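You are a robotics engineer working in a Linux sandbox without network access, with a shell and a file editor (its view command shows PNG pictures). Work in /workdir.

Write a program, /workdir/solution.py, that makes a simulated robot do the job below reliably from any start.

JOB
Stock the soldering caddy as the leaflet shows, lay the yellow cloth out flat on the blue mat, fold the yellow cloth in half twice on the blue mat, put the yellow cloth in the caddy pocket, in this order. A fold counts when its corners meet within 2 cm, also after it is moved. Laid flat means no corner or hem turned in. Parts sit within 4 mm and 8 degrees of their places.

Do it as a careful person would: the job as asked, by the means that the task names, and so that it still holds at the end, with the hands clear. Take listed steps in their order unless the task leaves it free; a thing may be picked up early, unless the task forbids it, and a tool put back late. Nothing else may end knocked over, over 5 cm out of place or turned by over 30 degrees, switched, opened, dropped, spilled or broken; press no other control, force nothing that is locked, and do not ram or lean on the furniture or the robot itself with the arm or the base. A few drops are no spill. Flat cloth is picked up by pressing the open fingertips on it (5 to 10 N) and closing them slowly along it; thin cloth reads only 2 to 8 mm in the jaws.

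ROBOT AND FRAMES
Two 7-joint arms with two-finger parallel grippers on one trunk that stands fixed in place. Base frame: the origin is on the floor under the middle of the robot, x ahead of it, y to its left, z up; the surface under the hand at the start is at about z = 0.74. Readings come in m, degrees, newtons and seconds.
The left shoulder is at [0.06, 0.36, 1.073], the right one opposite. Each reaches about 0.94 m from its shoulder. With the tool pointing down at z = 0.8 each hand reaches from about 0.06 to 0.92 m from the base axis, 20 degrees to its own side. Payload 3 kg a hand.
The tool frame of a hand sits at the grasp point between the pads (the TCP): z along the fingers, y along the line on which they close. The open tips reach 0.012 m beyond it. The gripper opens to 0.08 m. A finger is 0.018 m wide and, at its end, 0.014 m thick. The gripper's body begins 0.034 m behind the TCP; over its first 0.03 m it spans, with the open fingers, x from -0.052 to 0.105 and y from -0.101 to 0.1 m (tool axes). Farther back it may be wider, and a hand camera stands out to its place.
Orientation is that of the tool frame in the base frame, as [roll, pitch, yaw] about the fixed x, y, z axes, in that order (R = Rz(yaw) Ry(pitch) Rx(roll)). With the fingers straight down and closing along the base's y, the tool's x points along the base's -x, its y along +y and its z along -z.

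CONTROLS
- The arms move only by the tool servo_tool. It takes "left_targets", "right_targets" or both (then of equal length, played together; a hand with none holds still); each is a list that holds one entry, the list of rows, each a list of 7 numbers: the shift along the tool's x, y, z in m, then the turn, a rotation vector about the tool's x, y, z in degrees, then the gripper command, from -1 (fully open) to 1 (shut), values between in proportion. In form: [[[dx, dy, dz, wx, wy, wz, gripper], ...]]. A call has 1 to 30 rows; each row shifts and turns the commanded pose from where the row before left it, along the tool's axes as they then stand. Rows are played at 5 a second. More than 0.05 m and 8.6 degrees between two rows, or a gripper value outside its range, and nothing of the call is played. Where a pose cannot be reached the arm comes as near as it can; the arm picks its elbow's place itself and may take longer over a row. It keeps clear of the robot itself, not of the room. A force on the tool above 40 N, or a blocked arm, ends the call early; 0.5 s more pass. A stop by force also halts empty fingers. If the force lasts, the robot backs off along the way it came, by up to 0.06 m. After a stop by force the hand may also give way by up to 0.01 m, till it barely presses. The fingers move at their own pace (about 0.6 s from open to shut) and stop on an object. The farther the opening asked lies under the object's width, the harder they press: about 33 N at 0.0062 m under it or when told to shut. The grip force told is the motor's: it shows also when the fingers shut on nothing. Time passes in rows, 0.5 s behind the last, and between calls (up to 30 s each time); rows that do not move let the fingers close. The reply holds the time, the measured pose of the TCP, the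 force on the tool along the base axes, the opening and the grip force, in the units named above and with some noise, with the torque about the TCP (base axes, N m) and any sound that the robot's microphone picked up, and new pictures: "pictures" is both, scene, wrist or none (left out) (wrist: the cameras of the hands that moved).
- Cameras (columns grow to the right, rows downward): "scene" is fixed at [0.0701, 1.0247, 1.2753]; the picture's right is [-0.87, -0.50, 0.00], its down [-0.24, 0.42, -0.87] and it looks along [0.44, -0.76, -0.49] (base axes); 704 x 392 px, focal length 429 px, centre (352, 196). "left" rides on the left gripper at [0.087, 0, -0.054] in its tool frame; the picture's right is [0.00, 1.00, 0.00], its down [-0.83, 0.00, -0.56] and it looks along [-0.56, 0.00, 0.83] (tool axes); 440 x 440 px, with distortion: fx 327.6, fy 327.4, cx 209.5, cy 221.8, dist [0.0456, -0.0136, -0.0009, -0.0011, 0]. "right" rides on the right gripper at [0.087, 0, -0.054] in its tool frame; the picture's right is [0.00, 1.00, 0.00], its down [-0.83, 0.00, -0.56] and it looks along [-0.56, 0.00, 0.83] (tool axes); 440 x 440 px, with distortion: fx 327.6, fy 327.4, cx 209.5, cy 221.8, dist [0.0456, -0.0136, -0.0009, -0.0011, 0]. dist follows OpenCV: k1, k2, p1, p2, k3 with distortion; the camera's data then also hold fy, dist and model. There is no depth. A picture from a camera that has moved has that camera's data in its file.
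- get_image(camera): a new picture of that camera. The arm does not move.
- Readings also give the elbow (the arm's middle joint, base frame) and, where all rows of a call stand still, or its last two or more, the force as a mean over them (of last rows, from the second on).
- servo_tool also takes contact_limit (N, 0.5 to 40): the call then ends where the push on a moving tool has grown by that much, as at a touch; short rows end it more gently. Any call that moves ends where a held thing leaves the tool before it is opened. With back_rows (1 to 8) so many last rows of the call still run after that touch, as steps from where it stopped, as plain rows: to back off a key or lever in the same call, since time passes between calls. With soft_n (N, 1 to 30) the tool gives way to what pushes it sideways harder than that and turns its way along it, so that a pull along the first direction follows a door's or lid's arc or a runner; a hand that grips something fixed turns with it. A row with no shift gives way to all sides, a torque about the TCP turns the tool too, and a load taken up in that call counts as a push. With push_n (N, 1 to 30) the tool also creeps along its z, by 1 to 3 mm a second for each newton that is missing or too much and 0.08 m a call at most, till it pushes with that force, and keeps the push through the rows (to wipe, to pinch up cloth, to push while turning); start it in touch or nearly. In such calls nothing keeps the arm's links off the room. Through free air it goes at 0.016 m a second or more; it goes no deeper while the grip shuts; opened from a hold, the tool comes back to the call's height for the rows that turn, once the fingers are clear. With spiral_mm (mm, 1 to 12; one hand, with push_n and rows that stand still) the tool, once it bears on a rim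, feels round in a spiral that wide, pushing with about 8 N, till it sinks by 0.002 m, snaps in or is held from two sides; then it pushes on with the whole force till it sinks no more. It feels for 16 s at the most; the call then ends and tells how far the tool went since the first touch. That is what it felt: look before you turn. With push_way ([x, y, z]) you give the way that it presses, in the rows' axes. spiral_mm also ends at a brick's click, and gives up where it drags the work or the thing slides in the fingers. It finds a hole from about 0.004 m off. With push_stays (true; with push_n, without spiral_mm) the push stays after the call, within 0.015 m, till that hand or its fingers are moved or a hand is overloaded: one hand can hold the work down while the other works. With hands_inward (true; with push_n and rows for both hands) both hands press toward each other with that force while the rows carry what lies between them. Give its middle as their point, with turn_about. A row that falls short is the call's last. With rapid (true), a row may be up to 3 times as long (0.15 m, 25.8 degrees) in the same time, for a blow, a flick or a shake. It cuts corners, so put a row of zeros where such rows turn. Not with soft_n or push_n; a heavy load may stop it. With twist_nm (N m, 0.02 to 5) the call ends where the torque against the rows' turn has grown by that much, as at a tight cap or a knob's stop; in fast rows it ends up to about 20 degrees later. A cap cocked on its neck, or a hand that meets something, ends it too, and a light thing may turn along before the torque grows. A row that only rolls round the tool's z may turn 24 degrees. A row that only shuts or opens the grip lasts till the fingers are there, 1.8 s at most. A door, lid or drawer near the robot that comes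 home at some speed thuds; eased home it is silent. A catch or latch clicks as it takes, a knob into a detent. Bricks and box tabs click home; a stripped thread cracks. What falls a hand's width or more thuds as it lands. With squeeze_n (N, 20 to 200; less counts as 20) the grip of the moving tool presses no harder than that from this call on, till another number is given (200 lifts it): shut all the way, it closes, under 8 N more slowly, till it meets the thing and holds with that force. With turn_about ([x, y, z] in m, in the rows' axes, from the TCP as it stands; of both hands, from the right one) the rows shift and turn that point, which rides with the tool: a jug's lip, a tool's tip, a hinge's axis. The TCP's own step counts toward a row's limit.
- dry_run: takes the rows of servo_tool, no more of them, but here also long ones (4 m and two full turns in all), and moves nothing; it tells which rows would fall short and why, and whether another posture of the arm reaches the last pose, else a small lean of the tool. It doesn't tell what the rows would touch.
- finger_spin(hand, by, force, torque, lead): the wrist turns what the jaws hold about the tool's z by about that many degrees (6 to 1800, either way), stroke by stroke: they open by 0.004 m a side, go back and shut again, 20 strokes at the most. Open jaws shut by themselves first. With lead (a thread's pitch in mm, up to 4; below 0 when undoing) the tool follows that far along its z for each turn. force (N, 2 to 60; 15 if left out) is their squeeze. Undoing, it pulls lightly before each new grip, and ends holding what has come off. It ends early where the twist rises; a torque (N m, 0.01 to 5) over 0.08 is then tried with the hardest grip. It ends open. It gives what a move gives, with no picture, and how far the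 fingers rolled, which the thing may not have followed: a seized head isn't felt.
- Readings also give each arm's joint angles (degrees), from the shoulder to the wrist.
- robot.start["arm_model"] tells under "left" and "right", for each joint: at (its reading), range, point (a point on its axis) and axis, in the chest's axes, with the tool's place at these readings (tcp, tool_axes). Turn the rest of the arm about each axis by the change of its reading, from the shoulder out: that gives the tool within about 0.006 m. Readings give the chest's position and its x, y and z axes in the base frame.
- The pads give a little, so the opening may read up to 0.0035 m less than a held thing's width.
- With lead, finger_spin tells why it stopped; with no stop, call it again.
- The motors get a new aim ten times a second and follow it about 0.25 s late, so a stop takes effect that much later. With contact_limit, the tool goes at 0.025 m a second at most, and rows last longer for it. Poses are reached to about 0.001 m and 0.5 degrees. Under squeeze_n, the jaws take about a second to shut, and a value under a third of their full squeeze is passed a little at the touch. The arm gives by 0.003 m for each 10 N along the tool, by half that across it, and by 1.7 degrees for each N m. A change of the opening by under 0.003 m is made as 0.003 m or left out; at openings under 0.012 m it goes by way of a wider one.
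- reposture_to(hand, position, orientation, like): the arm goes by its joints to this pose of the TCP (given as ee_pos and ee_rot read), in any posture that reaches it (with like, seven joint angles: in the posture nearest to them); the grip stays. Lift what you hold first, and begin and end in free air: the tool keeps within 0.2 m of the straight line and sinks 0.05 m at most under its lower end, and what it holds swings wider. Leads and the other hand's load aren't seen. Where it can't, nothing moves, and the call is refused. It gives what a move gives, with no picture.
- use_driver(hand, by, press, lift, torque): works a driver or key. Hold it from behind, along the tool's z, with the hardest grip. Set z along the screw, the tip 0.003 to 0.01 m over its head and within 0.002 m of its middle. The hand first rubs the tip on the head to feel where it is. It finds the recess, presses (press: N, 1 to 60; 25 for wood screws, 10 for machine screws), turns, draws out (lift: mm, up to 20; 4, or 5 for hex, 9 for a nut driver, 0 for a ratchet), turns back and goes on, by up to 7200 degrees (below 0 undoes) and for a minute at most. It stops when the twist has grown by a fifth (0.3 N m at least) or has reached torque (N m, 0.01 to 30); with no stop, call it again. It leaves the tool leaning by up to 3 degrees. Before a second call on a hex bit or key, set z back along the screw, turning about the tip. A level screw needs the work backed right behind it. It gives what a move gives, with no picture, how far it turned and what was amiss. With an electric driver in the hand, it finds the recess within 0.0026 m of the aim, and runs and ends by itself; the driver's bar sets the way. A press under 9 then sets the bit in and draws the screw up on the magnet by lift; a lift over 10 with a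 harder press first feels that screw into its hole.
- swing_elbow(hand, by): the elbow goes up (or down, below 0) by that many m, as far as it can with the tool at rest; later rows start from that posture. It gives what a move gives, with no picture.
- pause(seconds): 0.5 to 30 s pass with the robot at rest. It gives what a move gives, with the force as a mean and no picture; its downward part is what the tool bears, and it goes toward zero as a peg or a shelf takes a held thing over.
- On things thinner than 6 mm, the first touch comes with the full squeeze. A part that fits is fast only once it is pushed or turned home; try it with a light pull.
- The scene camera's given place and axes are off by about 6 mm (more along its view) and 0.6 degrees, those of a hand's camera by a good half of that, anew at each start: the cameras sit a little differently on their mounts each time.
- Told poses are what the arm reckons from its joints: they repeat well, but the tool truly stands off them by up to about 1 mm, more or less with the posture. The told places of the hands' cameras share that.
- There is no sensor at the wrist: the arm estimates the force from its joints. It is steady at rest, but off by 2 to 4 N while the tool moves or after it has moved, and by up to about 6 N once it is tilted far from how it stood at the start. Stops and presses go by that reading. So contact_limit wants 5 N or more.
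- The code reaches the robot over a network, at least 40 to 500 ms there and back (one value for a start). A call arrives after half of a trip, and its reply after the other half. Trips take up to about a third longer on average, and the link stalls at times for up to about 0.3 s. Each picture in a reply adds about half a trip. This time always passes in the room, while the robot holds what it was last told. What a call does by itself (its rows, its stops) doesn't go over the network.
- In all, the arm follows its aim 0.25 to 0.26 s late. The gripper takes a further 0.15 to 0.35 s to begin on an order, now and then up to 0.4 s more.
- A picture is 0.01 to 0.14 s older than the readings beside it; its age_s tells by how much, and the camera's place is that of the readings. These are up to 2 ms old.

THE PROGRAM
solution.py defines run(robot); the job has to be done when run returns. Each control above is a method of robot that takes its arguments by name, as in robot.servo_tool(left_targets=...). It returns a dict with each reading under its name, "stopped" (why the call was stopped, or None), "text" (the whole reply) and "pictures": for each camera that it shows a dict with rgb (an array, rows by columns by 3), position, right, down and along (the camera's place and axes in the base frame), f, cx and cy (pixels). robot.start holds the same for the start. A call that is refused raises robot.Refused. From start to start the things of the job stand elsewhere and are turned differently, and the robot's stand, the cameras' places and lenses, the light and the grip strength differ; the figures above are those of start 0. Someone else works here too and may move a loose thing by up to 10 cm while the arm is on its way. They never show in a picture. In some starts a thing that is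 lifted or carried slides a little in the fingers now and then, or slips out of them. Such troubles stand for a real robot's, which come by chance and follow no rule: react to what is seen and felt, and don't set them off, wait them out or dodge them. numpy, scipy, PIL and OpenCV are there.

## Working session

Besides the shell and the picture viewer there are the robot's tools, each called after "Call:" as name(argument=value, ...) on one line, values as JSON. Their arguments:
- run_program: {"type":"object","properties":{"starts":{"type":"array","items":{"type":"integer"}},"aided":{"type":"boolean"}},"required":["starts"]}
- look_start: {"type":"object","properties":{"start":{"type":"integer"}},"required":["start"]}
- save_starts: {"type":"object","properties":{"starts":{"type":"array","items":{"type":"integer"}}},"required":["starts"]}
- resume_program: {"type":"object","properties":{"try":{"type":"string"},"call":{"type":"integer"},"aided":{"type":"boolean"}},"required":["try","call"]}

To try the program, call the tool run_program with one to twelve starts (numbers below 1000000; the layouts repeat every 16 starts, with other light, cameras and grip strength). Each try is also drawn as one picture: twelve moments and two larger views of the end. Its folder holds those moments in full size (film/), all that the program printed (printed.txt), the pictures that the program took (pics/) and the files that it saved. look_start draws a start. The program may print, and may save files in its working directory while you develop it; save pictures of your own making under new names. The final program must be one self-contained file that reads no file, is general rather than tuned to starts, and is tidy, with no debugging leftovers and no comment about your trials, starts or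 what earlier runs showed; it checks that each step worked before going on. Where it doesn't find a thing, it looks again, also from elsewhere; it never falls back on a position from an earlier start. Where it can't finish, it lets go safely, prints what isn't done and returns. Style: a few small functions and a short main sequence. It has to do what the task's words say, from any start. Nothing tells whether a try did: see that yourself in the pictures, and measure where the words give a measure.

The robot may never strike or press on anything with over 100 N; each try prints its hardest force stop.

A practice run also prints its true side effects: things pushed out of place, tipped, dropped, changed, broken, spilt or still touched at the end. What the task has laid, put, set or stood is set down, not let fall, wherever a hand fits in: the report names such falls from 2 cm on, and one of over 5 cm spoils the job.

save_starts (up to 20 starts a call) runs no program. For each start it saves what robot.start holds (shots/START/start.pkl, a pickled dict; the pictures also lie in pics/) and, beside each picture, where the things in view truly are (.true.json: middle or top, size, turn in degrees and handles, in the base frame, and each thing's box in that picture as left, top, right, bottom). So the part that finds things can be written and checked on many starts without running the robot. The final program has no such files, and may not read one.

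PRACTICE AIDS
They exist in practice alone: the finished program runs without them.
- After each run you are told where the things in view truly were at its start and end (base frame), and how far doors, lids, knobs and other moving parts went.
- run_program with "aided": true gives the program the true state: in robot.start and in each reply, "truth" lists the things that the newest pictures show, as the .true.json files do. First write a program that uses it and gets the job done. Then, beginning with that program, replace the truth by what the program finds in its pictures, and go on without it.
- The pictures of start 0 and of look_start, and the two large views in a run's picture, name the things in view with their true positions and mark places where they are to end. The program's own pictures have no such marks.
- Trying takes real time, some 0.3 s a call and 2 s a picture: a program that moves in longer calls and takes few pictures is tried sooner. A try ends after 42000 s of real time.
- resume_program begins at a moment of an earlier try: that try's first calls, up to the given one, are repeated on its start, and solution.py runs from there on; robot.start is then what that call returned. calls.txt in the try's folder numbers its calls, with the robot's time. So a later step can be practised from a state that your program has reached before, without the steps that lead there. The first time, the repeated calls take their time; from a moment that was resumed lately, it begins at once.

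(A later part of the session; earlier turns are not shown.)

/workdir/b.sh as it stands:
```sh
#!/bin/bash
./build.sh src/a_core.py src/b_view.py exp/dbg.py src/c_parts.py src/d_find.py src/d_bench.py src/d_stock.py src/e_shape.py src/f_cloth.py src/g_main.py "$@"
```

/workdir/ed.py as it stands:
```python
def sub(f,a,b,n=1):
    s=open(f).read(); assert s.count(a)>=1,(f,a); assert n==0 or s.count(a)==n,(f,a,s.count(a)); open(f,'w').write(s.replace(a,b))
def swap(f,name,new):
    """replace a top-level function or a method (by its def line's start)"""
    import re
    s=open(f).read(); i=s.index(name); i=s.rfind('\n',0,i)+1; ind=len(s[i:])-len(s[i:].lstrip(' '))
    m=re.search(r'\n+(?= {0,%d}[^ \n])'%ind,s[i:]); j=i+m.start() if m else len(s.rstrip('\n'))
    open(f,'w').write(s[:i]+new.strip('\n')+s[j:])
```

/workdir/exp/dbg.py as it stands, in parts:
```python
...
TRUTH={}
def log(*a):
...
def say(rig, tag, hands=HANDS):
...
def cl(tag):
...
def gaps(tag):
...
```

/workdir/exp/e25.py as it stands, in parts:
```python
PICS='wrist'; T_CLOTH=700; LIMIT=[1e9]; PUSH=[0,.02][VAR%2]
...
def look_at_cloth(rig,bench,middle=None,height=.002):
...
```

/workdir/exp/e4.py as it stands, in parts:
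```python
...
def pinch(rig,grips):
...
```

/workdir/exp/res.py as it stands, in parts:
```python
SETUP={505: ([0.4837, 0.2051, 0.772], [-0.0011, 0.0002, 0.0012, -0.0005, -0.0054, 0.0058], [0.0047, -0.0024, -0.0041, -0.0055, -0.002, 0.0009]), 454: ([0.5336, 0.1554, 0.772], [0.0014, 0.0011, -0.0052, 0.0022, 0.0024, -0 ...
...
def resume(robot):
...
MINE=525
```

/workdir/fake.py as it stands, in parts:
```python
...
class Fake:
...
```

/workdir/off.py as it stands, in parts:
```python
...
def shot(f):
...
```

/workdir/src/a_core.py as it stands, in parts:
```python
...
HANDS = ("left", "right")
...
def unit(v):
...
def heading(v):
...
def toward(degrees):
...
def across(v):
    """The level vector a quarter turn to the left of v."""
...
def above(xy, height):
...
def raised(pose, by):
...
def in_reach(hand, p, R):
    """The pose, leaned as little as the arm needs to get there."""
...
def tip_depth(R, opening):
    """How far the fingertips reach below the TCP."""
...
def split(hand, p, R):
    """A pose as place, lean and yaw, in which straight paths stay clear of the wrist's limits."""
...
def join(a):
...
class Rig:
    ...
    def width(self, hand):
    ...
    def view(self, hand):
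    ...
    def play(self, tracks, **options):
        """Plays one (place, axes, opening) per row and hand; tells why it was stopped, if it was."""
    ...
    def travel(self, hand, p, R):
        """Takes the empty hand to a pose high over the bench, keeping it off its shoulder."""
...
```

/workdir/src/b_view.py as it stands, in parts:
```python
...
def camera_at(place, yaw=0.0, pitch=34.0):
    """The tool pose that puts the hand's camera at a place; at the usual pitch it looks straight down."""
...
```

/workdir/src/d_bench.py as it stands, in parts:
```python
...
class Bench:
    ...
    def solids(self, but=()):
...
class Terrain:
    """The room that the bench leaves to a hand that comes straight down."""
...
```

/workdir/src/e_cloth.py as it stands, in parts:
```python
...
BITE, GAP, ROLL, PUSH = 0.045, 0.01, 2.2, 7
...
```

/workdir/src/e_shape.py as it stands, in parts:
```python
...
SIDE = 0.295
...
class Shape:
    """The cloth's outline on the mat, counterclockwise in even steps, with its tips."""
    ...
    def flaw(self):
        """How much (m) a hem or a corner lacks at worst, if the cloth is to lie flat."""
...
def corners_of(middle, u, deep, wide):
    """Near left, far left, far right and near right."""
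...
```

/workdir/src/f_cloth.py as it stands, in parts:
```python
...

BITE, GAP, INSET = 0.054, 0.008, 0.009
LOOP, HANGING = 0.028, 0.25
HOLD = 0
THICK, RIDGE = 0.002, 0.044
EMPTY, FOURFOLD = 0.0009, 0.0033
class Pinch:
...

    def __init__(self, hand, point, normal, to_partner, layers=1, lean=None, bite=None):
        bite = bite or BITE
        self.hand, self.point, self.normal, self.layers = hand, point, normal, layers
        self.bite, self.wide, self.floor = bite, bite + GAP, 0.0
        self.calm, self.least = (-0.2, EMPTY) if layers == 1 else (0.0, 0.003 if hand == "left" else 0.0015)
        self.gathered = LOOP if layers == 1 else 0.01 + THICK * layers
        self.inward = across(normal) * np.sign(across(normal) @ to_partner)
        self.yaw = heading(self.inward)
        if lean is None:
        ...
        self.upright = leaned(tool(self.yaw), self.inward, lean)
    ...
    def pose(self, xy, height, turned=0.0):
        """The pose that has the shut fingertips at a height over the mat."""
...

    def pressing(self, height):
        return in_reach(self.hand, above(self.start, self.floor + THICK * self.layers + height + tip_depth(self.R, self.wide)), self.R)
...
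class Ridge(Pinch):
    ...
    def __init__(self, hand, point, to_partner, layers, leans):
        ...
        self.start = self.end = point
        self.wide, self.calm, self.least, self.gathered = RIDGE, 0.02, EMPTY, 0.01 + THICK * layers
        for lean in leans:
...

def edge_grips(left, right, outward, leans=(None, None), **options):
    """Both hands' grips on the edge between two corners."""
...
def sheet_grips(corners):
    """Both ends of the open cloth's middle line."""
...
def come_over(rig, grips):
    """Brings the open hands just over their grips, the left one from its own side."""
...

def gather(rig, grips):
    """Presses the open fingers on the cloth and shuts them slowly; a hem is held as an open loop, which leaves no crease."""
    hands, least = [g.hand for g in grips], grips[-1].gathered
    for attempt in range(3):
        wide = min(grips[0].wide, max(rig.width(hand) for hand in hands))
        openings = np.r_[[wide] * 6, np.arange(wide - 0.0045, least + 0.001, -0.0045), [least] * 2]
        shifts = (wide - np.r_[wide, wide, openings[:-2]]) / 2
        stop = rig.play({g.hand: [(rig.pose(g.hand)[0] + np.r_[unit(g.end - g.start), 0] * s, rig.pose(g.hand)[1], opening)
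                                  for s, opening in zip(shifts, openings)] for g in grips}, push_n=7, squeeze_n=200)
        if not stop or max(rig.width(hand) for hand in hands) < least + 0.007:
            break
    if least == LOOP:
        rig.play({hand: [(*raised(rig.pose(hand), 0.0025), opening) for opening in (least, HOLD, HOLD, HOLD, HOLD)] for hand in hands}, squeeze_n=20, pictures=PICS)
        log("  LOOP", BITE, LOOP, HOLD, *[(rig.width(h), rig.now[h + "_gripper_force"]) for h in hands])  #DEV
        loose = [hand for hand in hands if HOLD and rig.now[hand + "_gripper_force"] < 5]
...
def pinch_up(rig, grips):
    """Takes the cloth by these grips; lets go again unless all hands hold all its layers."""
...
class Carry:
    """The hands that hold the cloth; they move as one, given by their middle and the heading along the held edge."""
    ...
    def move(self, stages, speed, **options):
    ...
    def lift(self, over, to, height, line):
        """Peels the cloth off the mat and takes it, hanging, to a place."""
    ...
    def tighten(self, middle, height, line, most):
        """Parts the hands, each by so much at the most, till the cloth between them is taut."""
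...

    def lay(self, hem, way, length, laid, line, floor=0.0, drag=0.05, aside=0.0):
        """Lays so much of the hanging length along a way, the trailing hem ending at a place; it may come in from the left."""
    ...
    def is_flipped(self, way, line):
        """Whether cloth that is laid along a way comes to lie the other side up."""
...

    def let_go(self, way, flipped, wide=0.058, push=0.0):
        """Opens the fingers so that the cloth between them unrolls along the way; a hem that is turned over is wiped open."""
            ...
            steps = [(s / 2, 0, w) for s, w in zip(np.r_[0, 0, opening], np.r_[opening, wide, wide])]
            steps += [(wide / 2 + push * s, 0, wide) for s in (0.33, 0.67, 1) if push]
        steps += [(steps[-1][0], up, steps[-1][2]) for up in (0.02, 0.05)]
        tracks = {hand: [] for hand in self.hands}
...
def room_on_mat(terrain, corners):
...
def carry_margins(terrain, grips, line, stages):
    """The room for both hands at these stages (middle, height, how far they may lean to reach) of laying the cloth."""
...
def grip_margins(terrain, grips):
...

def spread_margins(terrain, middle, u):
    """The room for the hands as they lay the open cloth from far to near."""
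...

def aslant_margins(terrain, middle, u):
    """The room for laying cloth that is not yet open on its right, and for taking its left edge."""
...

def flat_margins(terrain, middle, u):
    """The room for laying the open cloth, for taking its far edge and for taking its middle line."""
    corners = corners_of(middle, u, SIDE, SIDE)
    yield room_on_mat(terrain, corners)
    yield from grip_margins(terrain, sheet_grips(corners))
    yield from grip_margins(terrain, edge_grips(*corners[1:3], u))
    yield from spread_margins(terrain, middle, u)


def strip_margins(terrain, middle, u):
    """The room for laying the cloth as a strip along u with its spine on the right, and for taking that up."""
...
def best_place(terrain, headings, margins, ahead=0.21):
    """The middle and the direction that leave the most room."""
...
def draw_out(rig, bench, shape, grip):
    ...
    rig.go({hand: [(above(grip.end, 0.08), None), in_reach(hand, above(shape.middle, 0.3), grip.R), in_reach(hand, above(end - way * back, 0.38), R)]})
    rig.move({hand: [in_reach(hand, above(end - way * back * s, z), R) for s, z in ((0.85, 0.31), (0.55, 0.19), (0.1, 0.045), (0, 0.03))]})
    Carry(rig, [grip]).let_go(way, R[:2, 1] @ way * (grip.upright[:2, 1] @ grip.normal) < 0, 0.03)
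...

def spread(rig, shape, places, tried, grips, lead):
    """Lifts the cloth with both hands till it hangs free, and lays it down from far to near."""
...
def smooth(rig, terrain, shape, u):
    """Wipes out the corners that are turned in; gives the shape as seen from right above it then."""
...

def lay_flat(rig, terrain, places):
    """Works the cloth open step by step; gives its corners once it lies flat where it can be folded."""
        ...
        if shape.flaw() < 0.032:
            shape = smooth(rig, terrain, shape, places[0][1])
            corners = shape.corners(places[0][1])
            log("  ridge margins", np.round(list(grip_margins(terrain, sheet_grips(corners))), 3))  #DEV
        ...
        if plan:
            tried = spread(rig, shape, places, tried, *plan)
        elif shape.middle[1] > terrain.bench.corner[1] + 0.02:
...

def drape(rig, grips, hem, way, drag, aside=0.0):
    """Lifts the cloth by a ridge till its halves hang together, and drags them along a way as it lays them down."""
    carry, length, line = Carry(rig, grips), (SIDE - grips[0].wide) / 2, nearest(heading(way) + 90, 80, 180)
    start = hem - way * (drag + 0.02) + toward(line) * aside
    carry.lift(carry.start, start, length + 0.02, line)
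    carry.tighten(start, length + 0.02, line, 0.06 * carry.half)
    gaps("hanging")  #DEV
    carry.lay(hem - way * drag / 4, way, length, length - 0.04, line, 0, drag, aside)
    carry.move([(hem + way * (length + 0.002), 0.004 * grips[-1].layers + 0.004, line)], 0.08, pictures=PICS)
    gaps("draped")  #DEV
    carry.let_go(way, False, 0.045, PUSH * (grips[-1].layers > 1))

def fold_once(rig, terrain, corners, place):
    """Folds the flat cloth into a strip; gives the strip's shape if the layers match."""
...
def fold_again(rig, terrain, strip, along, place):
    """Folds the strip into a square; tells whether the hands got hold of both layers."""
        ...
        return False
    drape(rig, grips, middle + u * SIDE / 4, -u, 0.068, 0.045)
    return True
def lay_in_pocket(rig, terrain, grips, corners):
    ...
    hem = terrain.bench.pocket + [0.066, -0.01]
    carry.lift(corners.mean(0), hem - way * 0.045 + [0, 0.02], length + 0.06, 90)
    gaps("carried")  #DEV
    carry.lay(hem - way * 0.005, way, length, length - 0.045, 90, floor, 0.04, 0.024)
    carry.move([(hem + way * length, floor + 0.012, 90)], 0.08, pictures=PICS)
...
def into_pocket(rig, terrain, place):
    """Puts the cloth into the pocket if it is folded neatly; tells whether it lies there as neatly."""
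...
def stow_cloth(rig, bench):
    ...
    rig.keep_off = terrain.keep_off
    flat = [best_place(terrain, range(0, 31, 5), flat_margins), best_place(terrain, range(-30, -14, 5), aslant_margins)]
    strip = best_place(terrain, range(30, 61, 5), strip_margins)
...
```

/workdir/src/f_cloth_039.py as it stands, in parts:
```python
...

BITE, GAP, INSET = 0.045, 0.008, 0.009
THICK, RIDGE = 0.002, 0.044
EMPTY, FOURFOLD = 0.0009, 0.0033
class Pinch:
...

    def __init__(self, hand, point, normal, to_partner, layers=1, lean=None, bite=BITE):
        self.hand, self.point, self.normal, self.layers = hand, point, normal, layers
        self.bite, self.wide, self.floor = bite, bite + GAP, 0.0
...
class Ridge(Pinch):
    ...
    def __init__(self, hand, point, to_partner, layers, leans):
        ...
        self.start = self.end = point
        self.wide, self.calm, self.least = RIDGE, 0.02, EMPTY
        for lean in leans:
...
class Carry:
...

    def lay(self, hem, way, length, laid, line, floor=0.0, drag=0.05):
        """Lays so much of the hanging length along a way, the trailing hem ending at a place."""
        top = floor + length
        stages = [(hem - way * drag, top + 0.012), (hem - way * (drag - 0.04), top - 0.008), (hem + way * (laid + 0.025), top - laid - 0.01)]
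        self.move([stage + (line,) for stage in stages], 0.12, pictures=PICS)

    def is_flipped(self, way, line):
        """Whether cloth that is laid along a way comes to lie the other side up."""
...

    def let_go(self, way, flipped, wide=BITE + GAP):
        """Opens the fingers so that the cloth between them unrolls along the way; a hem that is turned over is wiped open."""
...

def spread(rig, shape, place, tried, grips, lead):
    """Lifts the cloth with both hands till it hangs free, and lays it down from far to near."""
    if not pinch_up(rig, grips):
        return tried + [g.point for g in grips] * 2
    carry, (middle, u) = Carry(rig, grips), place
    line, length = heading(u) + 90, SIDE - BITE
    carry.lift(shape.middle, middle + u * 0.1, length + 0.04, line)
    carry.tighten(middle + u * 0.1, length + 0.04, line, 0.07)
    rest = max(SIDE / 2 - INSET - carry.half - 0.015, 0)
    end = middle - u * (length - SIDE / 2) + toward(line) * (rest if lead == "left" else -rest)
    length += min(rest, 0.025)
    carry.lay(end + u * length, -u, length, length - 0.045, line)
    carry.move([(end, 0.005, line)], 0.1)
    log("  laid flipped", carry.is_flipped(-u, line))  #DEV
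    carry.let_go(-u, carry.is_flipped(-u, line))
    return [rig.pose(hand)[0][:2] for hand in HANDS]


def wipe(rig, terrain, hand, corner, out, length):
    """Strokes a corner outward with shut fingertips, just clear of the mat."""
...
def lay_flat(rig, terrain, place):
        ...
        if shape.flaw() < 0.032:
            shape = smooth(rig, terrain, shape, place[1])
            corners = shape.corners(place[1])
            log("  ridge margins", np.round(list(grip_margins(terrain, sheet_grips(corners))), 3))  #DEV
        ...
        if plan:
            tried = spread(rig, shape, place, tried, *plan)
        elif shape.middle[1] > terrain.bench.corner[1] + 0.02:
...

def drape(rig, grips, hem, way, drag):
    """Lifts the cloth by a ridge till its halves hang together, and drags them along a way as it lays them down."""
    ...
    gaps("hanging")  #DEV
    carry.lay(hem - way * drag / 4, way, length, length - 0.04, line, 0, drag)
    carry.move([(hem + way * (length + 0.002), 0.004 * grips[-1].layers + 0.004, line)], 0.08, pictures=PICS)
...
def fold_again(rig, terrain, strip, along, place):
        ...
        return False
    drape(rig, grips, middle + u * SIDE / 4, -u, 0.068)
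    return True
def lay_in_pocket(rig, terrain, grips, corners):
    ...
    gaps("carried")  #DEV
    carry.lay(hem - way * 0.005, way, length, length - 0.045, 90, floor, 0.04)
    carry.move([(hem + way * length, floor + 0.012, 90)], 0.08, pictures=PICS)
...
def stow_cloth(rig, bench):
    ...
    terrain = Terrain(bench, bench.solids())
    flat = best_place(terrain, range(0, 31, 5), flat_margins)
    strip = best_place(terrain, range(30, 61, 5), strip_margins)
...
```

```bash
cd /workdir && cp src/f_cloth.py src/f_cloth_040.py && cat > /tmp/ed1.py <<'E'
from ed import *
f='src/f_cloth.py'
sub(f,'''BITE, GAP, INSET = 0.054, 0.008, 0.009
LOOP, HANGING = 0.028, 0.25
HOLD = 0
''','''BITE, GAP, INSET = 0.045, 0.008, 0.009
''')
sub(f,'''lean=None, bite=None):
        bite = bite or BITE
''','''lean=None, bite=BITE):
''')
sub(f,'''        self.gathered = LOOP if layers == 1 else 0.01 + THICK * layers
''','')
sub(f,'self.wide, self.calm, self.least, self.gathered = RIDGE, 0.02, EMPTY, 0.01 + THICK * layers','self.wide, self.calm, self.least = RIDGE, 0.02, EMPTY')
swap(f,'def gather(','''
def gather(rig, grips):
    """Presses the open fingers on the cloth and shuts them slowly."""
    hands, least = [g.hand for g in grips], 0.01 + THICK * grips[-1].layers
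    for attempt in range(3):
        wide = min(grips[0].wide, max(rig.width(hand) for hand in hands))
        openings = np.r_[[wide] * 6, np.arange(wide - 0.0045, least + 0.001, -0.0045), [least] * 2]
        shifts = (wide - np.r_[wide, wide, openings[:-2]]) / 2
        stop = rig.play({g.hand: [(rig.pose(g.hand)[0] + np.r_[unit(g.end - g.start), 0] * s, rig.pose(g.hand)[1], opening)
                                  for s, opening in zip(shifts, openings)] for g in grips}, push_n=7, squeeze_n=200)
        if not stop or max(rig.width(hand) for hand in hands) < 0.02:
            break
    rig.play({hand: [(*raised(rig.pose(hand), 0.001), 0)] * 4 for hand in hands})
''')
swap(f,'def lay(self','''
    def lay(self, hem, way, length, laid, line, floor=0.0, drag=0.05):
        """Lays so much of the hanging length along a way, the trailing hem ending at a place."""
        top = floor + length
        stages = [(hem - way * drag, top + 0.012), (hem - way * (drag - 0.04), top - 0.008), (hem + way * (laid + 0.025), top - laid - 0.01)]
        self.move([stage + (line,) for stage in stages], 0.12)
''')
sub(f,'wide=0.058, push=0.0):','wide=BITE + GAP):')
sub(f,'''            steps += [(wide / 2 + push * s, 0, wide) for s in (0.33, 0.67, 1) if push]
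''','')
swap(f,'def aslant_margins(','XXX'); sub(f,'XXX\n\n\n','')
swap(f,'def spread_margins(','XXX'); sub(f,'XXX\n\n\n','')
swap(f,'def flat_margins(','''
def flat_margins(terrain, middle, u):
    """The room for laying the open cloth, for taking its far edge and for taking its middle line."""
    corners = corners_of(middle, u, SIDE, SIDE)
    yield room_on_mat(terrain, corners)
    yield from grip_margins(terrain, sheet_grips(corners))
    grips = edge_grips(*corners[1:3], u)
    yield from grip_margins(terrain, grips)
    yield from carry_margins(terrain, grips, heading(u) + 90, [(middle - u * 0.11, 0.01, 0.06), (middle + u * 0.17, 0.27, 0.12)])
''')
swap(f,'def spread(','''
def spread(rig, shape, place, tried, grips, lead):
    """Lifts the cloth with both hands till it hangs free, and lays it down from far to near."""
    if not pinch_up(rig, grips):
        return tried + [g.point for g in grips] * 2
    carry, (middle, u) = Carry(rig, grips), place
    line, length = heading(u) + 90, SIDE - BITE
    carry.lift(shape.middle, middle + u * 0.1, length + 0.04, line)
    carry.tighten(middle + u * 0.1, length + 0.04, line, 0.07)
    rest = max(SIDE / 2 - INSET - carry.half - 0.015, 0)
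    end = middle - u * (length - SIDE / 2) + toward(line) * (rest if lead == "left" else -rest)
    length += min(rest, 0.025)
    carry.move([(end + u * (length - 0.03), length + 0.035, line)] * 3, 0.18)
    carry.lay(end + u * length, -u, length, length - 0.045, line)
    carry.move([(end, 0.005, line)], 0.1)
    log("  laid flipped", carry.is_flipped(-u, line))  #DEV
    carry.let_go(-u, carry.is_flipped(-u, line))
    return [rig.pose(hand)[0][:2] for hand in HANDS]
''')
sub(f,'''def lay_flat(rig, terrain, places):''','''def uncurl(rig, corners):
    """Takes the near hem, which stands up where it was pinched, by its faces; bends it the other way and lays it back."""
    u = -across(unit(corners[0] - corners[3]))
    grips = [Lip(g) for g in edge_grips(corners[0], corners[3], -u)]
    if come_over(rig, grips):
        rig.play({g.hand: [g.pressing(LOW, opening) + (opening,) for opening in np.r_[g.wide, np.linspace(g.wide, 0, 8), 0, 0]] for g in grips}, pictures=PICS)
        say(rig, "lip grip"); gaps("lip")  #DEV
        carry = Carry(rig, grips)
        arc = [(carry.start + u * s, height, carry.line) for s, height in ((0.005, 0.02), (0.05, 0.055), (0.11, 0.06), (0.17, 0.02))]
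        carry.move(arc + [(carry.start + u * 0.18, 0.006, carry.line)] * 3, 0.12, pictures=PICS)
        gaps("over")  #DEV
        carry.move(arc[::-1] + [(carry.start - u * 0.004, 0.005, carry.line)], 0.12, pictures=PICS)
        carry.let_go(np.zeros(2), False, 0.04)


def lay_flat(rig, terrain, place):''')
sub(f,'''            shape = smooth(rig, terrain, shape, places[0][1])
            corners = shape.corners(places[0][1])''','''            shape = smooth(rig, terrain, shape, place[1])
            corners = shape.corners(place[1])''')
sub(f,'spread(rig, shape, places, tried, *plan)','spread(rig, shape, place, tried, *plan)')
sub(f,'def drape(rig, grips, hem, way, drag, aside=0.0):','def drape(rig, grips, hem, way, drag):')
sub(f,' + toward(line) * aside\n','\n')
sub(f,'line, 0, drag, aside)','line, 0, drag)')
sub(f,', 0.045, PUSH * (grips[-1].layers > 1))',', 0.045)')
sub(f,'-u, 0.068, 0.045)','-u, 0.068)')
sub(f,'hem - way * 0.045 + [0, 0.02]','hem - way * 0.045')
sub(f,'floor, 0.04, 0.024)','floor, 0.04)')
sub(f,'flat = [best_place(terrain, range(0, 31, 5), flat_margins), best_place(terrain, range(-30, -14, 5), aslant_margins)]','flat = best_place(terrain, range(0, 31, 5), flat_margins)')
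swap(f,'def pressing(self','''
    def pressing(self, height, opening=None):
        """The pose that has the open fingertips at a height over the cloth."""
        R = in_reach(self.hand, above(self.start, self.floor + height + 0.016), self.R)[1]
        return above(self.start, self.floor + THICK * self.layers + height + tip_depth(R, self.wide if opening is None else opening)), R
''')
sub(f,'''def edge_grips(''','''LOW = 0.0012


class Lip(Pinch):
    """A grip on both faces of a hem that stands up."""

    def __init__(self, pinch):
        super().__init__(pinch.hand, pinch.point - pinch.inward * -0.004, pinch.normal, pinch.inward)
        self.start = self.end = self.point - self.normal * 0.014
        self.wide, self.R = 0.04, self.upright


def edge_grips(''')
E
python3 /tmp/ed1.py; diff <(sed -n '/^def drape/,/^def into_pocket/p' src/f_cloth_039.py) <(sed -n '/^def drape/,/^def into_pocket/p' src/f_cloth.py); sed -n 60,70p runs/040_start657/log.txt | cut -c1-200; cat fake.py | head -40
```

```text
4,5c4,6
<     carry.lift(carry.start, hem - way * (drag + 0.02), length + 0.02, line)
<     carry.tighten(hem - way * (drag + 0.02), length + 0.02, line, 0.06 * carry.half)
---
>     start = hem - way * (drag + 0.02)
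>     carry.lift(carry.start, start, length + 0.02, line)
>     carry.tighten(start, length + 0.02, line, 0.06 * carry.half)
8a10
>     gaps("draped")  #DEV
close [[0.447, -0.071, 0.755], [0.459, -0.363, 0.756], [0.743, -0.357, 0.741], [0.723, -0.066, 0.754]] open 0.98 top 0.756 
  flat? 0.991 [0.295, 0.2955] [0.008, 0.002, 0.001, 0.012] 0.0128
  wipe right [0.4454, -0.3682] 0.0646 0.0149
  unwind right [-10.5, -16.9, -27.2, 130.6, -8.5, 64.7, -33.0] [-40.5, -14.9, 0.7, 130.6, 0.1, 64.2, -40.0]
  wipe left [0.4341, -0.0729] 0.0569 0.0147
  unwind right [-6.0, 34.2, 30.4, 79.0, -14.6, 99.5, 5.6] [21.4, 30.6, -6.4, 80.1, 0.9, 97.3, -5.1]
close [[0.439, -0.071, 0.751], [0.449, -0.366, 0.751], [0.743, -0.357, 0.741], [0.723, -0.066, 0.754]] open 0.99 top 0.754 
  flat? 1.001 [0.295, 0.2955] [0.002, 0.002, 0.001, 0.002] 0.0024
  flat? 1.001 [0.295, 0.2955] [0.002, 0.002, 0.001, 0.002] 0.0024
SIDE t 299.5 real 1470 | r [0.558, -0.4215, 0.9923] F [-0.6, 1.4, -1.5] w 0.0801
side [[0.439, -0.071, 0.751], [0.449, -0.366, 0.751], [0.743, -0.357, 0.741], [0.723, -0.066, 0.754]] open 0.99 top 0.754 
# smoke test: a robot that only integrates rows and hands out saved pictures
from off import *
import pickle
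from scipy.spatial.transform import Rotation as Ro
class Fake:
    class Refused(Exception): pass
    def __init__(s,start,files):
        s.start=pickle.load(open(f'/workdir/shots/{start%16}/start.pkl','rb')); s.start['truth']=list(start_truth(start).values()); s.n=dict(s.start); s.files=list(files); s.calls=0
    def servo_tool(s,**k):
        s.calls+=1; n=dict(s.n)
        for h in('left','right'):
            if h+'_targets' in k:
                rows=k[h+'_targets'][0]; assert 1<=len(rows)<=30,len(rows)
                p=np.array(n[h+'_ee_pos']); R=Ro.from_euler('xyz',n[h+'_ee_rot'],degrees=True)
                for r in rows:
                    assert np.linalg.norm(r[:3])<=.05 and np.linalg.norm(r[3:6])<=8.6,r
                    p=p+R.apply(r[:3]); R=R*Ro.from_rotvec(r[3:6],degrees=True); assert p[2]>.750,p
                n[h+'_ee_pos']=p.round(4).tolist(); n[h+'_ee_rot']=R.as_euler('xyz',degrees=True).round(2).tolist(); n[h+'_grip_width']=max(.004,(1-r[6])*.04)
        if 'left_targets' in k and 'right_targets' in k: assert len(k['left_targets'][0])==len(k['right_targets'][0])
        n['text']=''; n['t']=round(n['t']+len(rows)/5+.7,1); s.n=n; return n
    def reposture_to(s,**k): return s.n
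    def dry_run(s,**k): return {'text':'every row is in reach'}
    def get_image(s,camera):
        if s.n[camera+'_ee_pos'][2]>1.1 and len(s.files)>1 or not hasattr(s,'f'): s.f=s.files.pop(0)
        return {'pictures':{camera:shot(s.f)}}
if __name__=='__main__':
    r=Fake(49,[f'runs/010_start49/pics/{k:03d}_right.png' for k in (80,89,97,97,97)])
    S.corner_below=lambda rig,hand,way,outward: rig.pose(hand)[0][:2]+way*.07+outward*.018
    S.note_truth(r.start); S.run(r); print(r.calls,r.n['t']); print(open('/tmp/off/log.txt').read()[-1500:])
```

```bash
cd /workdir && cat > exp/r8.py <<'E'
SETUP[657]=([0.5354, 0.3046, 0.7719], [0.0005, 0.0027, -0.0028, 0.0004, 0.0038, -0.0037], [-0.0024, 0.0, -0.0041, -0.0052, -0.0066, -0.0017]); MINE=657
def side(rig,shape,u):
    rig.travel('right',*camera_at(above(shape.middle-toward(heading(u)+80)*.3,.3),heading(u)+80,-4)); rig.view('right'); say(rig,'SIDE',['right']); cl('side')
def run(robot):
    rig,bench,terrain=resume(robot); look_at_cloth(rig,bench); terrain=Terrain(bench,bench.solids()); c=bench.corner
    flat,strip,stack=(c+[.235,-.235],toward(2)),(c+[.195,-.205],toward(48)),(c+[.27,-.18],toward(40))
    shape=look_at_cloth(rig,bench,flat[0]); uncurl(rig,shape.corners(flat[1]))
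    shape=look_at_cloth(rig,bench,flat[0]); shape.flaw(); side(rig,shape,flat[1])
    shape=fold_once(rig,terrain,shape.corners(flat[1]),strip)
    if shape and fold_again(rig,terrain,shape,strip[1],stack): log(into_pocket(rig,terrain,stack))
    say(rig,'END')
E
./b.sh exp/res.py exp/r8.py && cat > t_res.py <<'E'
# smoke test of a resume experiment
from fake import *
s=657; r=Fake(s,[]); F=['runs/040_start657/pics/153_right.png']
r.get_image=lambda camera:{'pictures':{camera:shot(F[0])}}
del r.start['truth']; r.n.pop('truth')
S.TRUTH['yellow cloth']={'own_corners':[[.38,-.08,.741],[.67,-.08,.741],[.67,-.37,.741],[.38,-.37,.741]],'lies_open':1,'top_z':.75,'centre':[.5,-.2,.74]}
S.Shape.mismatch=lambda *a:0
S.run(r); print(r.calls,r.n['t']); print('\n'.join(l[:150] for l in open('/tmp/off/log.txt').read().split('\n') if 'gaps' not in l and 'close' not in l)[-1800:])
E
python3 t_res.py 2>&1 | tail -30
```

```text
1915 solution.py
Traceback (most recent call last):
  File "/workdir/t_res.py", line 8, in <module>
    S.run(r); print(r.calls,r.n['t']); print('\n'.join(l[:150] for l in open('/tmp/off/log.txt').read().split('\n') if 'gaps' not in l and 'close' not in l)[-1800:])
    ~~~~~^^^
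  File "/workdir/solution.py", line 1907, in run
    rig,bench,terrain=resume(robot); look_at_cloth(rig,bench); terrain=Terrain(bench,bench.solids()); c=bench.corner
                      ~~~~~~^^^^^^^
  File "/workdir/solution.py", line 1890, in resume
    rig=Rig(robot); v=rig.view('right'); b=np.array(TRUTH['yellow cloth']['centre'])
                      ~~~~~~~~^^^^^^^^^
  File "/workdir/solution.py", line 198, in view
    reply = self.robot.get_image(camera=hand)
  File "/workdir/t_res.py", line 4, in <lambda>
    r.get_image=lambda camera:{'pictures':{camera:shot(F[0])}}
                                                  ~~~~^^^^^^
  File "/workdir/off.py", line 6, in shot
    j=json.load(open(f[:-3]+'json')); d={k:(np.array(v) if isinstance(v,list) else v) for k,v in j.items()}
                ~~~~^^^^^^^^^^^^^^^
FileNotFoundError: [Errno 2] No such file or directory: 'runs/040_start657/pics/153_right.json'
```

```bash
cd /workdir && ls runs/040_start657/pics | grep right.png | sed -n '70,90p' | tr '\n' ' '; sed -i 's/153_right/152_right/' t_res.py; python3 t_res.py 2>&1 | tail -30
```

```text
302_right.png 308_right.png 309_right.png 312_right.png 314_right.png 318_right.png 324_right.png 325_right.png 328_right.png 330_right.png 336_right.png 341_right.png 342_right.png 345_right.png 346_right.png 347_right.png 350_right.png 58 142.4
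resumed 0 657 /workdir 0.0
state [[0.38, -0.08, 0.741], [0.67, -0.08, 0.741], [0.67, -0.37, 0.741], [0.38, -0.37, 0.741]] open 1 top 0.75 
lip grip t 19.0 real 1 | l [0.4485, -0.0845, 0.7552] F [0.0, -0.1, 0.1] w 0.004 | r [0.4592, -0.3541, 0.7552] F [0.0, 0.0, 0.1] w 0.004
  flat? 1.001 [0.295, 0.2955] [0.002, 0.002, 0.001, 0.002] 0.0023
SIDE t 38.7 real 2 | r [0.5579, -0.4218, 0.9922] F [0.0, 0.0, 0.1] w 0.08
side [[0.38, -0.08, 0.741], [0.67, -0.08, 0.741], [0.67, -0.37, 0.741], [0.38, -0.37, 0.741]] open 1 top 0.75 
AIM off [57.1, 68.8] len [290.0, 290.0] z [1.0, 1.0, 1.0, 1.0] w 0.044 open 1
pinched Ridge 1 stretch [0.22 0.06] t 49.8 real 2 | l [0.5824, -0.0845, 0.763] F [0.0, -0.1, 0.1] w 0.004 | r [0.5928, -0.3446, 0.763] F [0.0, 0.0, 0.
tightened 0.260 to 0.280 t 55.6 real 2 | l [0.5398, 0.0083, 0.8975] F [0.0, -0.1, 0.1] w 0.004 | r [0.3522, -0.2001, 0.8975] F [0.0, 0.0, 0.1] w 0.004
  strip margins [0.193, 0.273, -0.019, 0.046, 0.024]
  hem lacks -0.0025
pinched HemRidge 2 stretch [0.21 0.29] t 91.4 real 2 | l [0.4496, -0.2195, 0.7651] F [0.0, -0.1, 0.1] w 0.004 | r [0.7215, -0.2088, 0.7676] F [0.0, 0.
tightened 0.272 to 0.282 t 96.8 real 2 | l [0.6536, 0.0516, 0.9] F [0.0, -0.1, 0.1] w 0.004 | r [0.835, -0.1645, 0.9023] F [0.0, 0.0, 0.1] w 0.004
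  stack margins [0.1, -0.063, 0.335, 0.071, -0.063]
pinched Pinch 4 stretch [ 0.1  -0.06] t 124.9 real 2 | l [0.4613, -0.0814, 0.774] F [0.0, -0.1, 0.1] w 0.004 | r [0.4722, -0.3565, 0.7758] F [0.0, 0.0
  pocket room [-0.006000000052154064, 0.028999999165534973]
  inside 0.5014
False
END t 142.4 real 2 | l [0.5304, 0.4396, 1.02] F [0.0, -0.1, 0.1] w 0.08 | r [0.5432, 0.1488, 1.0295] F [0.0, 0.0, 0.1] w 0.08
```

Call:
resume_program(try="040_start657", call=122, aided=true)

```text
start 657: the program ran to its end; ended at 482 s after 70 calls; force stops 1, the hardest at 47 N; side effects: none; picture: runs/041_start657/film.png
truly, at the start (base frame, m): cleaner bottle middle [0.62, 0.485, 0.796], turned 93.0 degrees; flux bottle middle [0.615, 0.404, 0.79], turned -68.0 degrees; solder paste jar middle [0.519, 0.408, 0.772], turned -146.0 degrees; solder tube middle [0.556, 0.461, 0.789], turned -54.0 degrees; tip tinner pot middle [0.533, 0.529, 0.765], turned -121.0 degrees; solder mask bottle middle [0.408, 0.534, 0.776], turned 127.0 degrees; swab box middle [0.638, 0.538, 0.778], turned 165.0 degrees; braid box middle [0.36, 0.431, 0.749], turned -52.0 degrees; yellow cloth middle [0.592, -0.141, 0.757], its own corners [[0.702, -0.122, 0.744], [0.647, -0.193, 0.741], [0.547, -0.156, 0.741], [0.551, -0.037, 0.741]], 28% lying open; blue mat top [0.745, 0.195, 0.74], turned 90.0 degrees; caddy pocket top [0.535, 0.141, 0.754], turned -90.0 degrees; soldering caddy middle [0.535, 0.204, 0.761], turned -90.0 degrees; caddy board middle [0.535, 0.27, 0.75], turned -90.0 degrees; caddy leaflet middle [0.872, 0.161, 0.873], turned -104.0 degrees
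truly, at the end (base frame, m): cleaner bottle middle [0.62, 0.485, 0.796], turned 93.0 degrees; flux bottle middle [0.615, 0.404, 0.79], turned -68.0 degrees; solder paste jar middle [0.519, 0.408, 0.772], turned -146.0 degrees; solder tube middle [0.556, 0.461, 0.789], turned -54.0 degrees; tip tinner pot middle [0.533, 0.529, 0.765], turned -121.0 degrees; solder mask bottle middle [0.408, 0.534, 0.776], turned 127.0 degrees; swab box middle [0.638, 0.538, 0.778], turned 165.0 degrees; braid box middle [0.36, 0.431, 0.749], turned -52.0 degrees; yellow cloth middle [0.536, 0.124, 0.76], its own corners [[0.604, 0.194, 0.765], [0.538, 0.149, 0.755], [0.614, 0.188, 0.755], [0.614, 0.186, 0.756]], 26% lying open; blue mat top [0.745, 0.195, 0.74], turned 90.0 degrees; caddy pocket top [0.535, 0.141, 0.754], turned -90.0 degrees; soldering caddy middle [0.535, 0.204, 0.761], turned -90.0 degrees; caddy board middle [0.535, 0.27, 0.75], turned -90.0 degrees; caddy leaflet middle [0.878, 0.171, 0.873], turned -103.0 degrees
truly, parts that move: brown carton left top flap turns from 90 (shut) to 0 (open) degrees: 0 at the start, 0 to 0 on the way, 0 at the end
```

```bash
cd /workdir; cut -c1-200 runs/041_start657/log.txt | grep -v '^close\|unwind'; python3 t_track2.py 041 657 2>&1 | tail -3; ls runs/041_start657/pics | grep png | tail -50 | tr '\n' ' '
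```

```text
resumed 657 657 /workdir/runs/041_start657 299.8
START gaps [284, 292, 294, 295, 406, 418] xy [[439, -71], [449, -366], [743, -357], [723, -66]] z [11, 11, 1, 14] top 14 open 0.99
state [[0.439, -0.071, 0.751], [0.449, -0.366, 0.751], [0.743, -0.357, 0.741], [0.723, -0.066, 0.754]] open 0.99 top 0.754 
lip grip t 324.3 real 1339 | l [0.449, -0.0843, 0.7549] F [-1.4, 1.1, 1.3] w 0.0018 | r [0.458, -0.3541, 0.7549] F [1.3, 0.0, 0.1] w 0.0018
lip gaps [275, 285, 292, 294, 399, 411] xy [[448, -71], [459, -365], [743, -357], [723, -66]] z [15, 16, 1, 14] top 16 open 0.98
over gaps [95, 106, 292, 296, 305, 316] xy [[628, -63], [639, -359], [743, -357], [723, -66]] z [18, 20, 1, 14] top 20 open 0.66
  flat? 1.004 [0.2957, 0.2953] [0.001, 0.003, 0.0, 0.001] 0.0016
SIDE t 347.2 real 1464 | r [0.5559, -0.4236, 0.9907] F [-0.6, 1.2, -0.8] w 0.0798
side [[0.43, -0.071, 0.741], [0.441, -0.367, 0.744], [0.739, -0.358, 0.741], [0.72, -0.067, 0.754]] open 1.0 top 0.754 
AIM off [2.7, -1.0] len [290.0, 298.0] z [1.0, 14.0, 4.0, 1.0] w 0.044 open 1.0
  STOP 356.8 stopped in row 7 (right hand): the force on the tool passed its limit at 47 N (the readings are from after the stop); the commanded pose is now the me
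pinched Ridge 1 stretch [0.21 0.06] t 363.1 real 1563 | l [0.5794, -0.0831, 0.7544] F [0.3, 1.9, 3.7] w 0.0024 | r [0.5892, -0.3409, 0.7555] F [1.0, -1.0, 4.3] w 0.003
  STOP 369.5 stopped in row 5 (right hand): the force on the tool changed by as much as was asked; the commanded pose now lies on the row's line, as far along as t
tightened 0.258 to 0.257 t 369.5 real 1611 | l [0.5336, 0.0007, 0.8981] F [-3.2, -1.3, -0.3] w 0.0024 | r [0.358, -0.1948, 0.9002] F [2.4, 1.6, -0.8] w 0.0021
hanging gaps [5, 17, 290, 291, 297, 298] xy [[539, 14], [332, -200], [336, -203], [544, -1]] z [12, 16, 16, 17] top 162 open 0.08
draped gaps [4, 10, 294, 295, 299, 301] xy [[585, -22], [387, -246], [387, -248], [583, -27]] z [9, 6, 3, 1] top 22 open 0.49
ONCE gaps [4, 9, 294, 295, 298, 300] xy [[585, -23], [387, -246], [387, -248], [583, -27]] z [9, 6, 3, 1] top 10 open 0.52
  folded? [2.8, 2.9, -0.5, 2.0] missing [3.0, 2.0, 4.0, 0.0] 1.009
  strip margins [0.138, 0.103, 0.054, 0.097, 0.071]
  hem lacks 0.01
pinched HemRidge 2 stretch [0.16 0.12] t 420.3 real 1970 | l [0.4973, -0.1457, 0.7565] F [-0.6, 0.8, 4.7] w 0.0051 | r [0.5794, -0.2177, 0.7567] F [1.7, -1.5, 5.5] w 0.0024
tightened 0.109 to 0.119 t 426.2 real 2052 | l [0.7063, -0.0105, 0.9002] F [-0.7, 0.8, 1.6] w 0.0045 | r [0.7826, -0.1021, 0.8997] F [0.5, 1.1, -1.5] w 0.0024
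hanging gaps [16, 16, 18, 19, 22, 33] xy [[722, -9], [701, -12], [689, -6], [707, 1]] z [17, 21, 13, 13] top 166 open 0.09
draped gaps [4, 16, 19, 19, 25, 27] xy [[644, -64], [638, -79], [632, -53], [635, -54]] z [11, 1, 1, 3] top 33 open 0.24
  SHORT 439.4 {'left': [0.002, -0.001, -0.002, -0.087, -0.05, -0.2]}
TWICE gaps [4, 16, 19, 19, 25, 27] xy [[644, -64], [638, -79], [632, -53], [635, -54]] z [11, 1, 1, 3] top 26 open 0.26
  folded? [5.9, -4.0, 7.3, -2.2] missing [8.0, 5.0, 6.0, 7.0] 0.998
  stack margins [0.208, 0.141, 0.039, 0.108, 0.076]
pinched Pinch 4 stretch [0.21 0.14] t 462.9 real 2253 | l [0.5479, -0.139, 0.7552] F [-1.3, 3.3, 4.3] w 0.0039 | r [0.6246, -0.2302, 0.7588] F [2.1, -2.7, 6.2] w 0.0045
stack gaps [5, 14, 16, 23, 25, 28] xy [[639, -59], [639, -78], [633, -51], [637, -53]] z [14, 1, 1, 2] top 24 open 0.23
carried gaps [13, 18, 20, 21, 33, 35] xy [[664, 194], [633, 183], [635, 195], [651, 184]] z [58, 46, 42, 45] top 194 open 0.07
  pocket room [0.014399999752640724, 0.01899999938905239]
down gaps [3, 16, 17, 82, 85, 86] xy [[604, 195], [538, 148], [614, 188], [614, 185]] z [26, 15, 15, 16] top 47 open 0.23
POCKET gaps [2, 15, 16, 81, 85, 85] xy [[604, 194], [538, 149], [614, 188], [614, 186]] z [25, 15, 15, 16] top 35 open 0.26
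  inside 0.0966
  folded? [13.5, 6.4, 6.5, 3.0] missing [10.0, 11.0, 3.0, 6.0] 1.081
False
END t 482.1 real 2401 | l [0.5288, 0.4388, 1.0206] F [-1.1, 1.8, 1.3] w 0.0798 | r [0.5439, 0.1479, 1.0301] F [-0.6, 0.7, -0.7] w 0.0801
    if not l.startswith(('POCKET','down','carried')): h=np.radians(float([k for k in L if k.startswith('  place')][-1].split('] ')[1].split()[0]))
                                                                         ~~~~~~~~~~~~~~~~~~~~~~~~~~~~~~~~~~~~~~~~~^^^^
IndexError: list index out of range
155_right.png 156_right.png 160_right.png 165_right.png 169_left.png 169_right.png 171_left.png 171_right.png 172_left.png 172_right.png 173_left.png 173_right.png 178_right.png 180_right.png 188_left.png 188_right.png 191_left.png 191_right.png 192_left.png 192_right.png 197_right.png 204_left.png 209_left.png 209_right.png 213_left.png 213_right.png 214_left.png 214_right.png 219_right.png 226_left.png 226_right.png 228_left.png 228_right.png 229_left.png 229_right.png 234_right.png 
```

```bash
cd /workdir; ./mp.py 4 0.85 - 041_657:180r,197r,204l,209l,209r,213l,219r,226l,226r,228l,229l,234r
```

```text
(no output)
```

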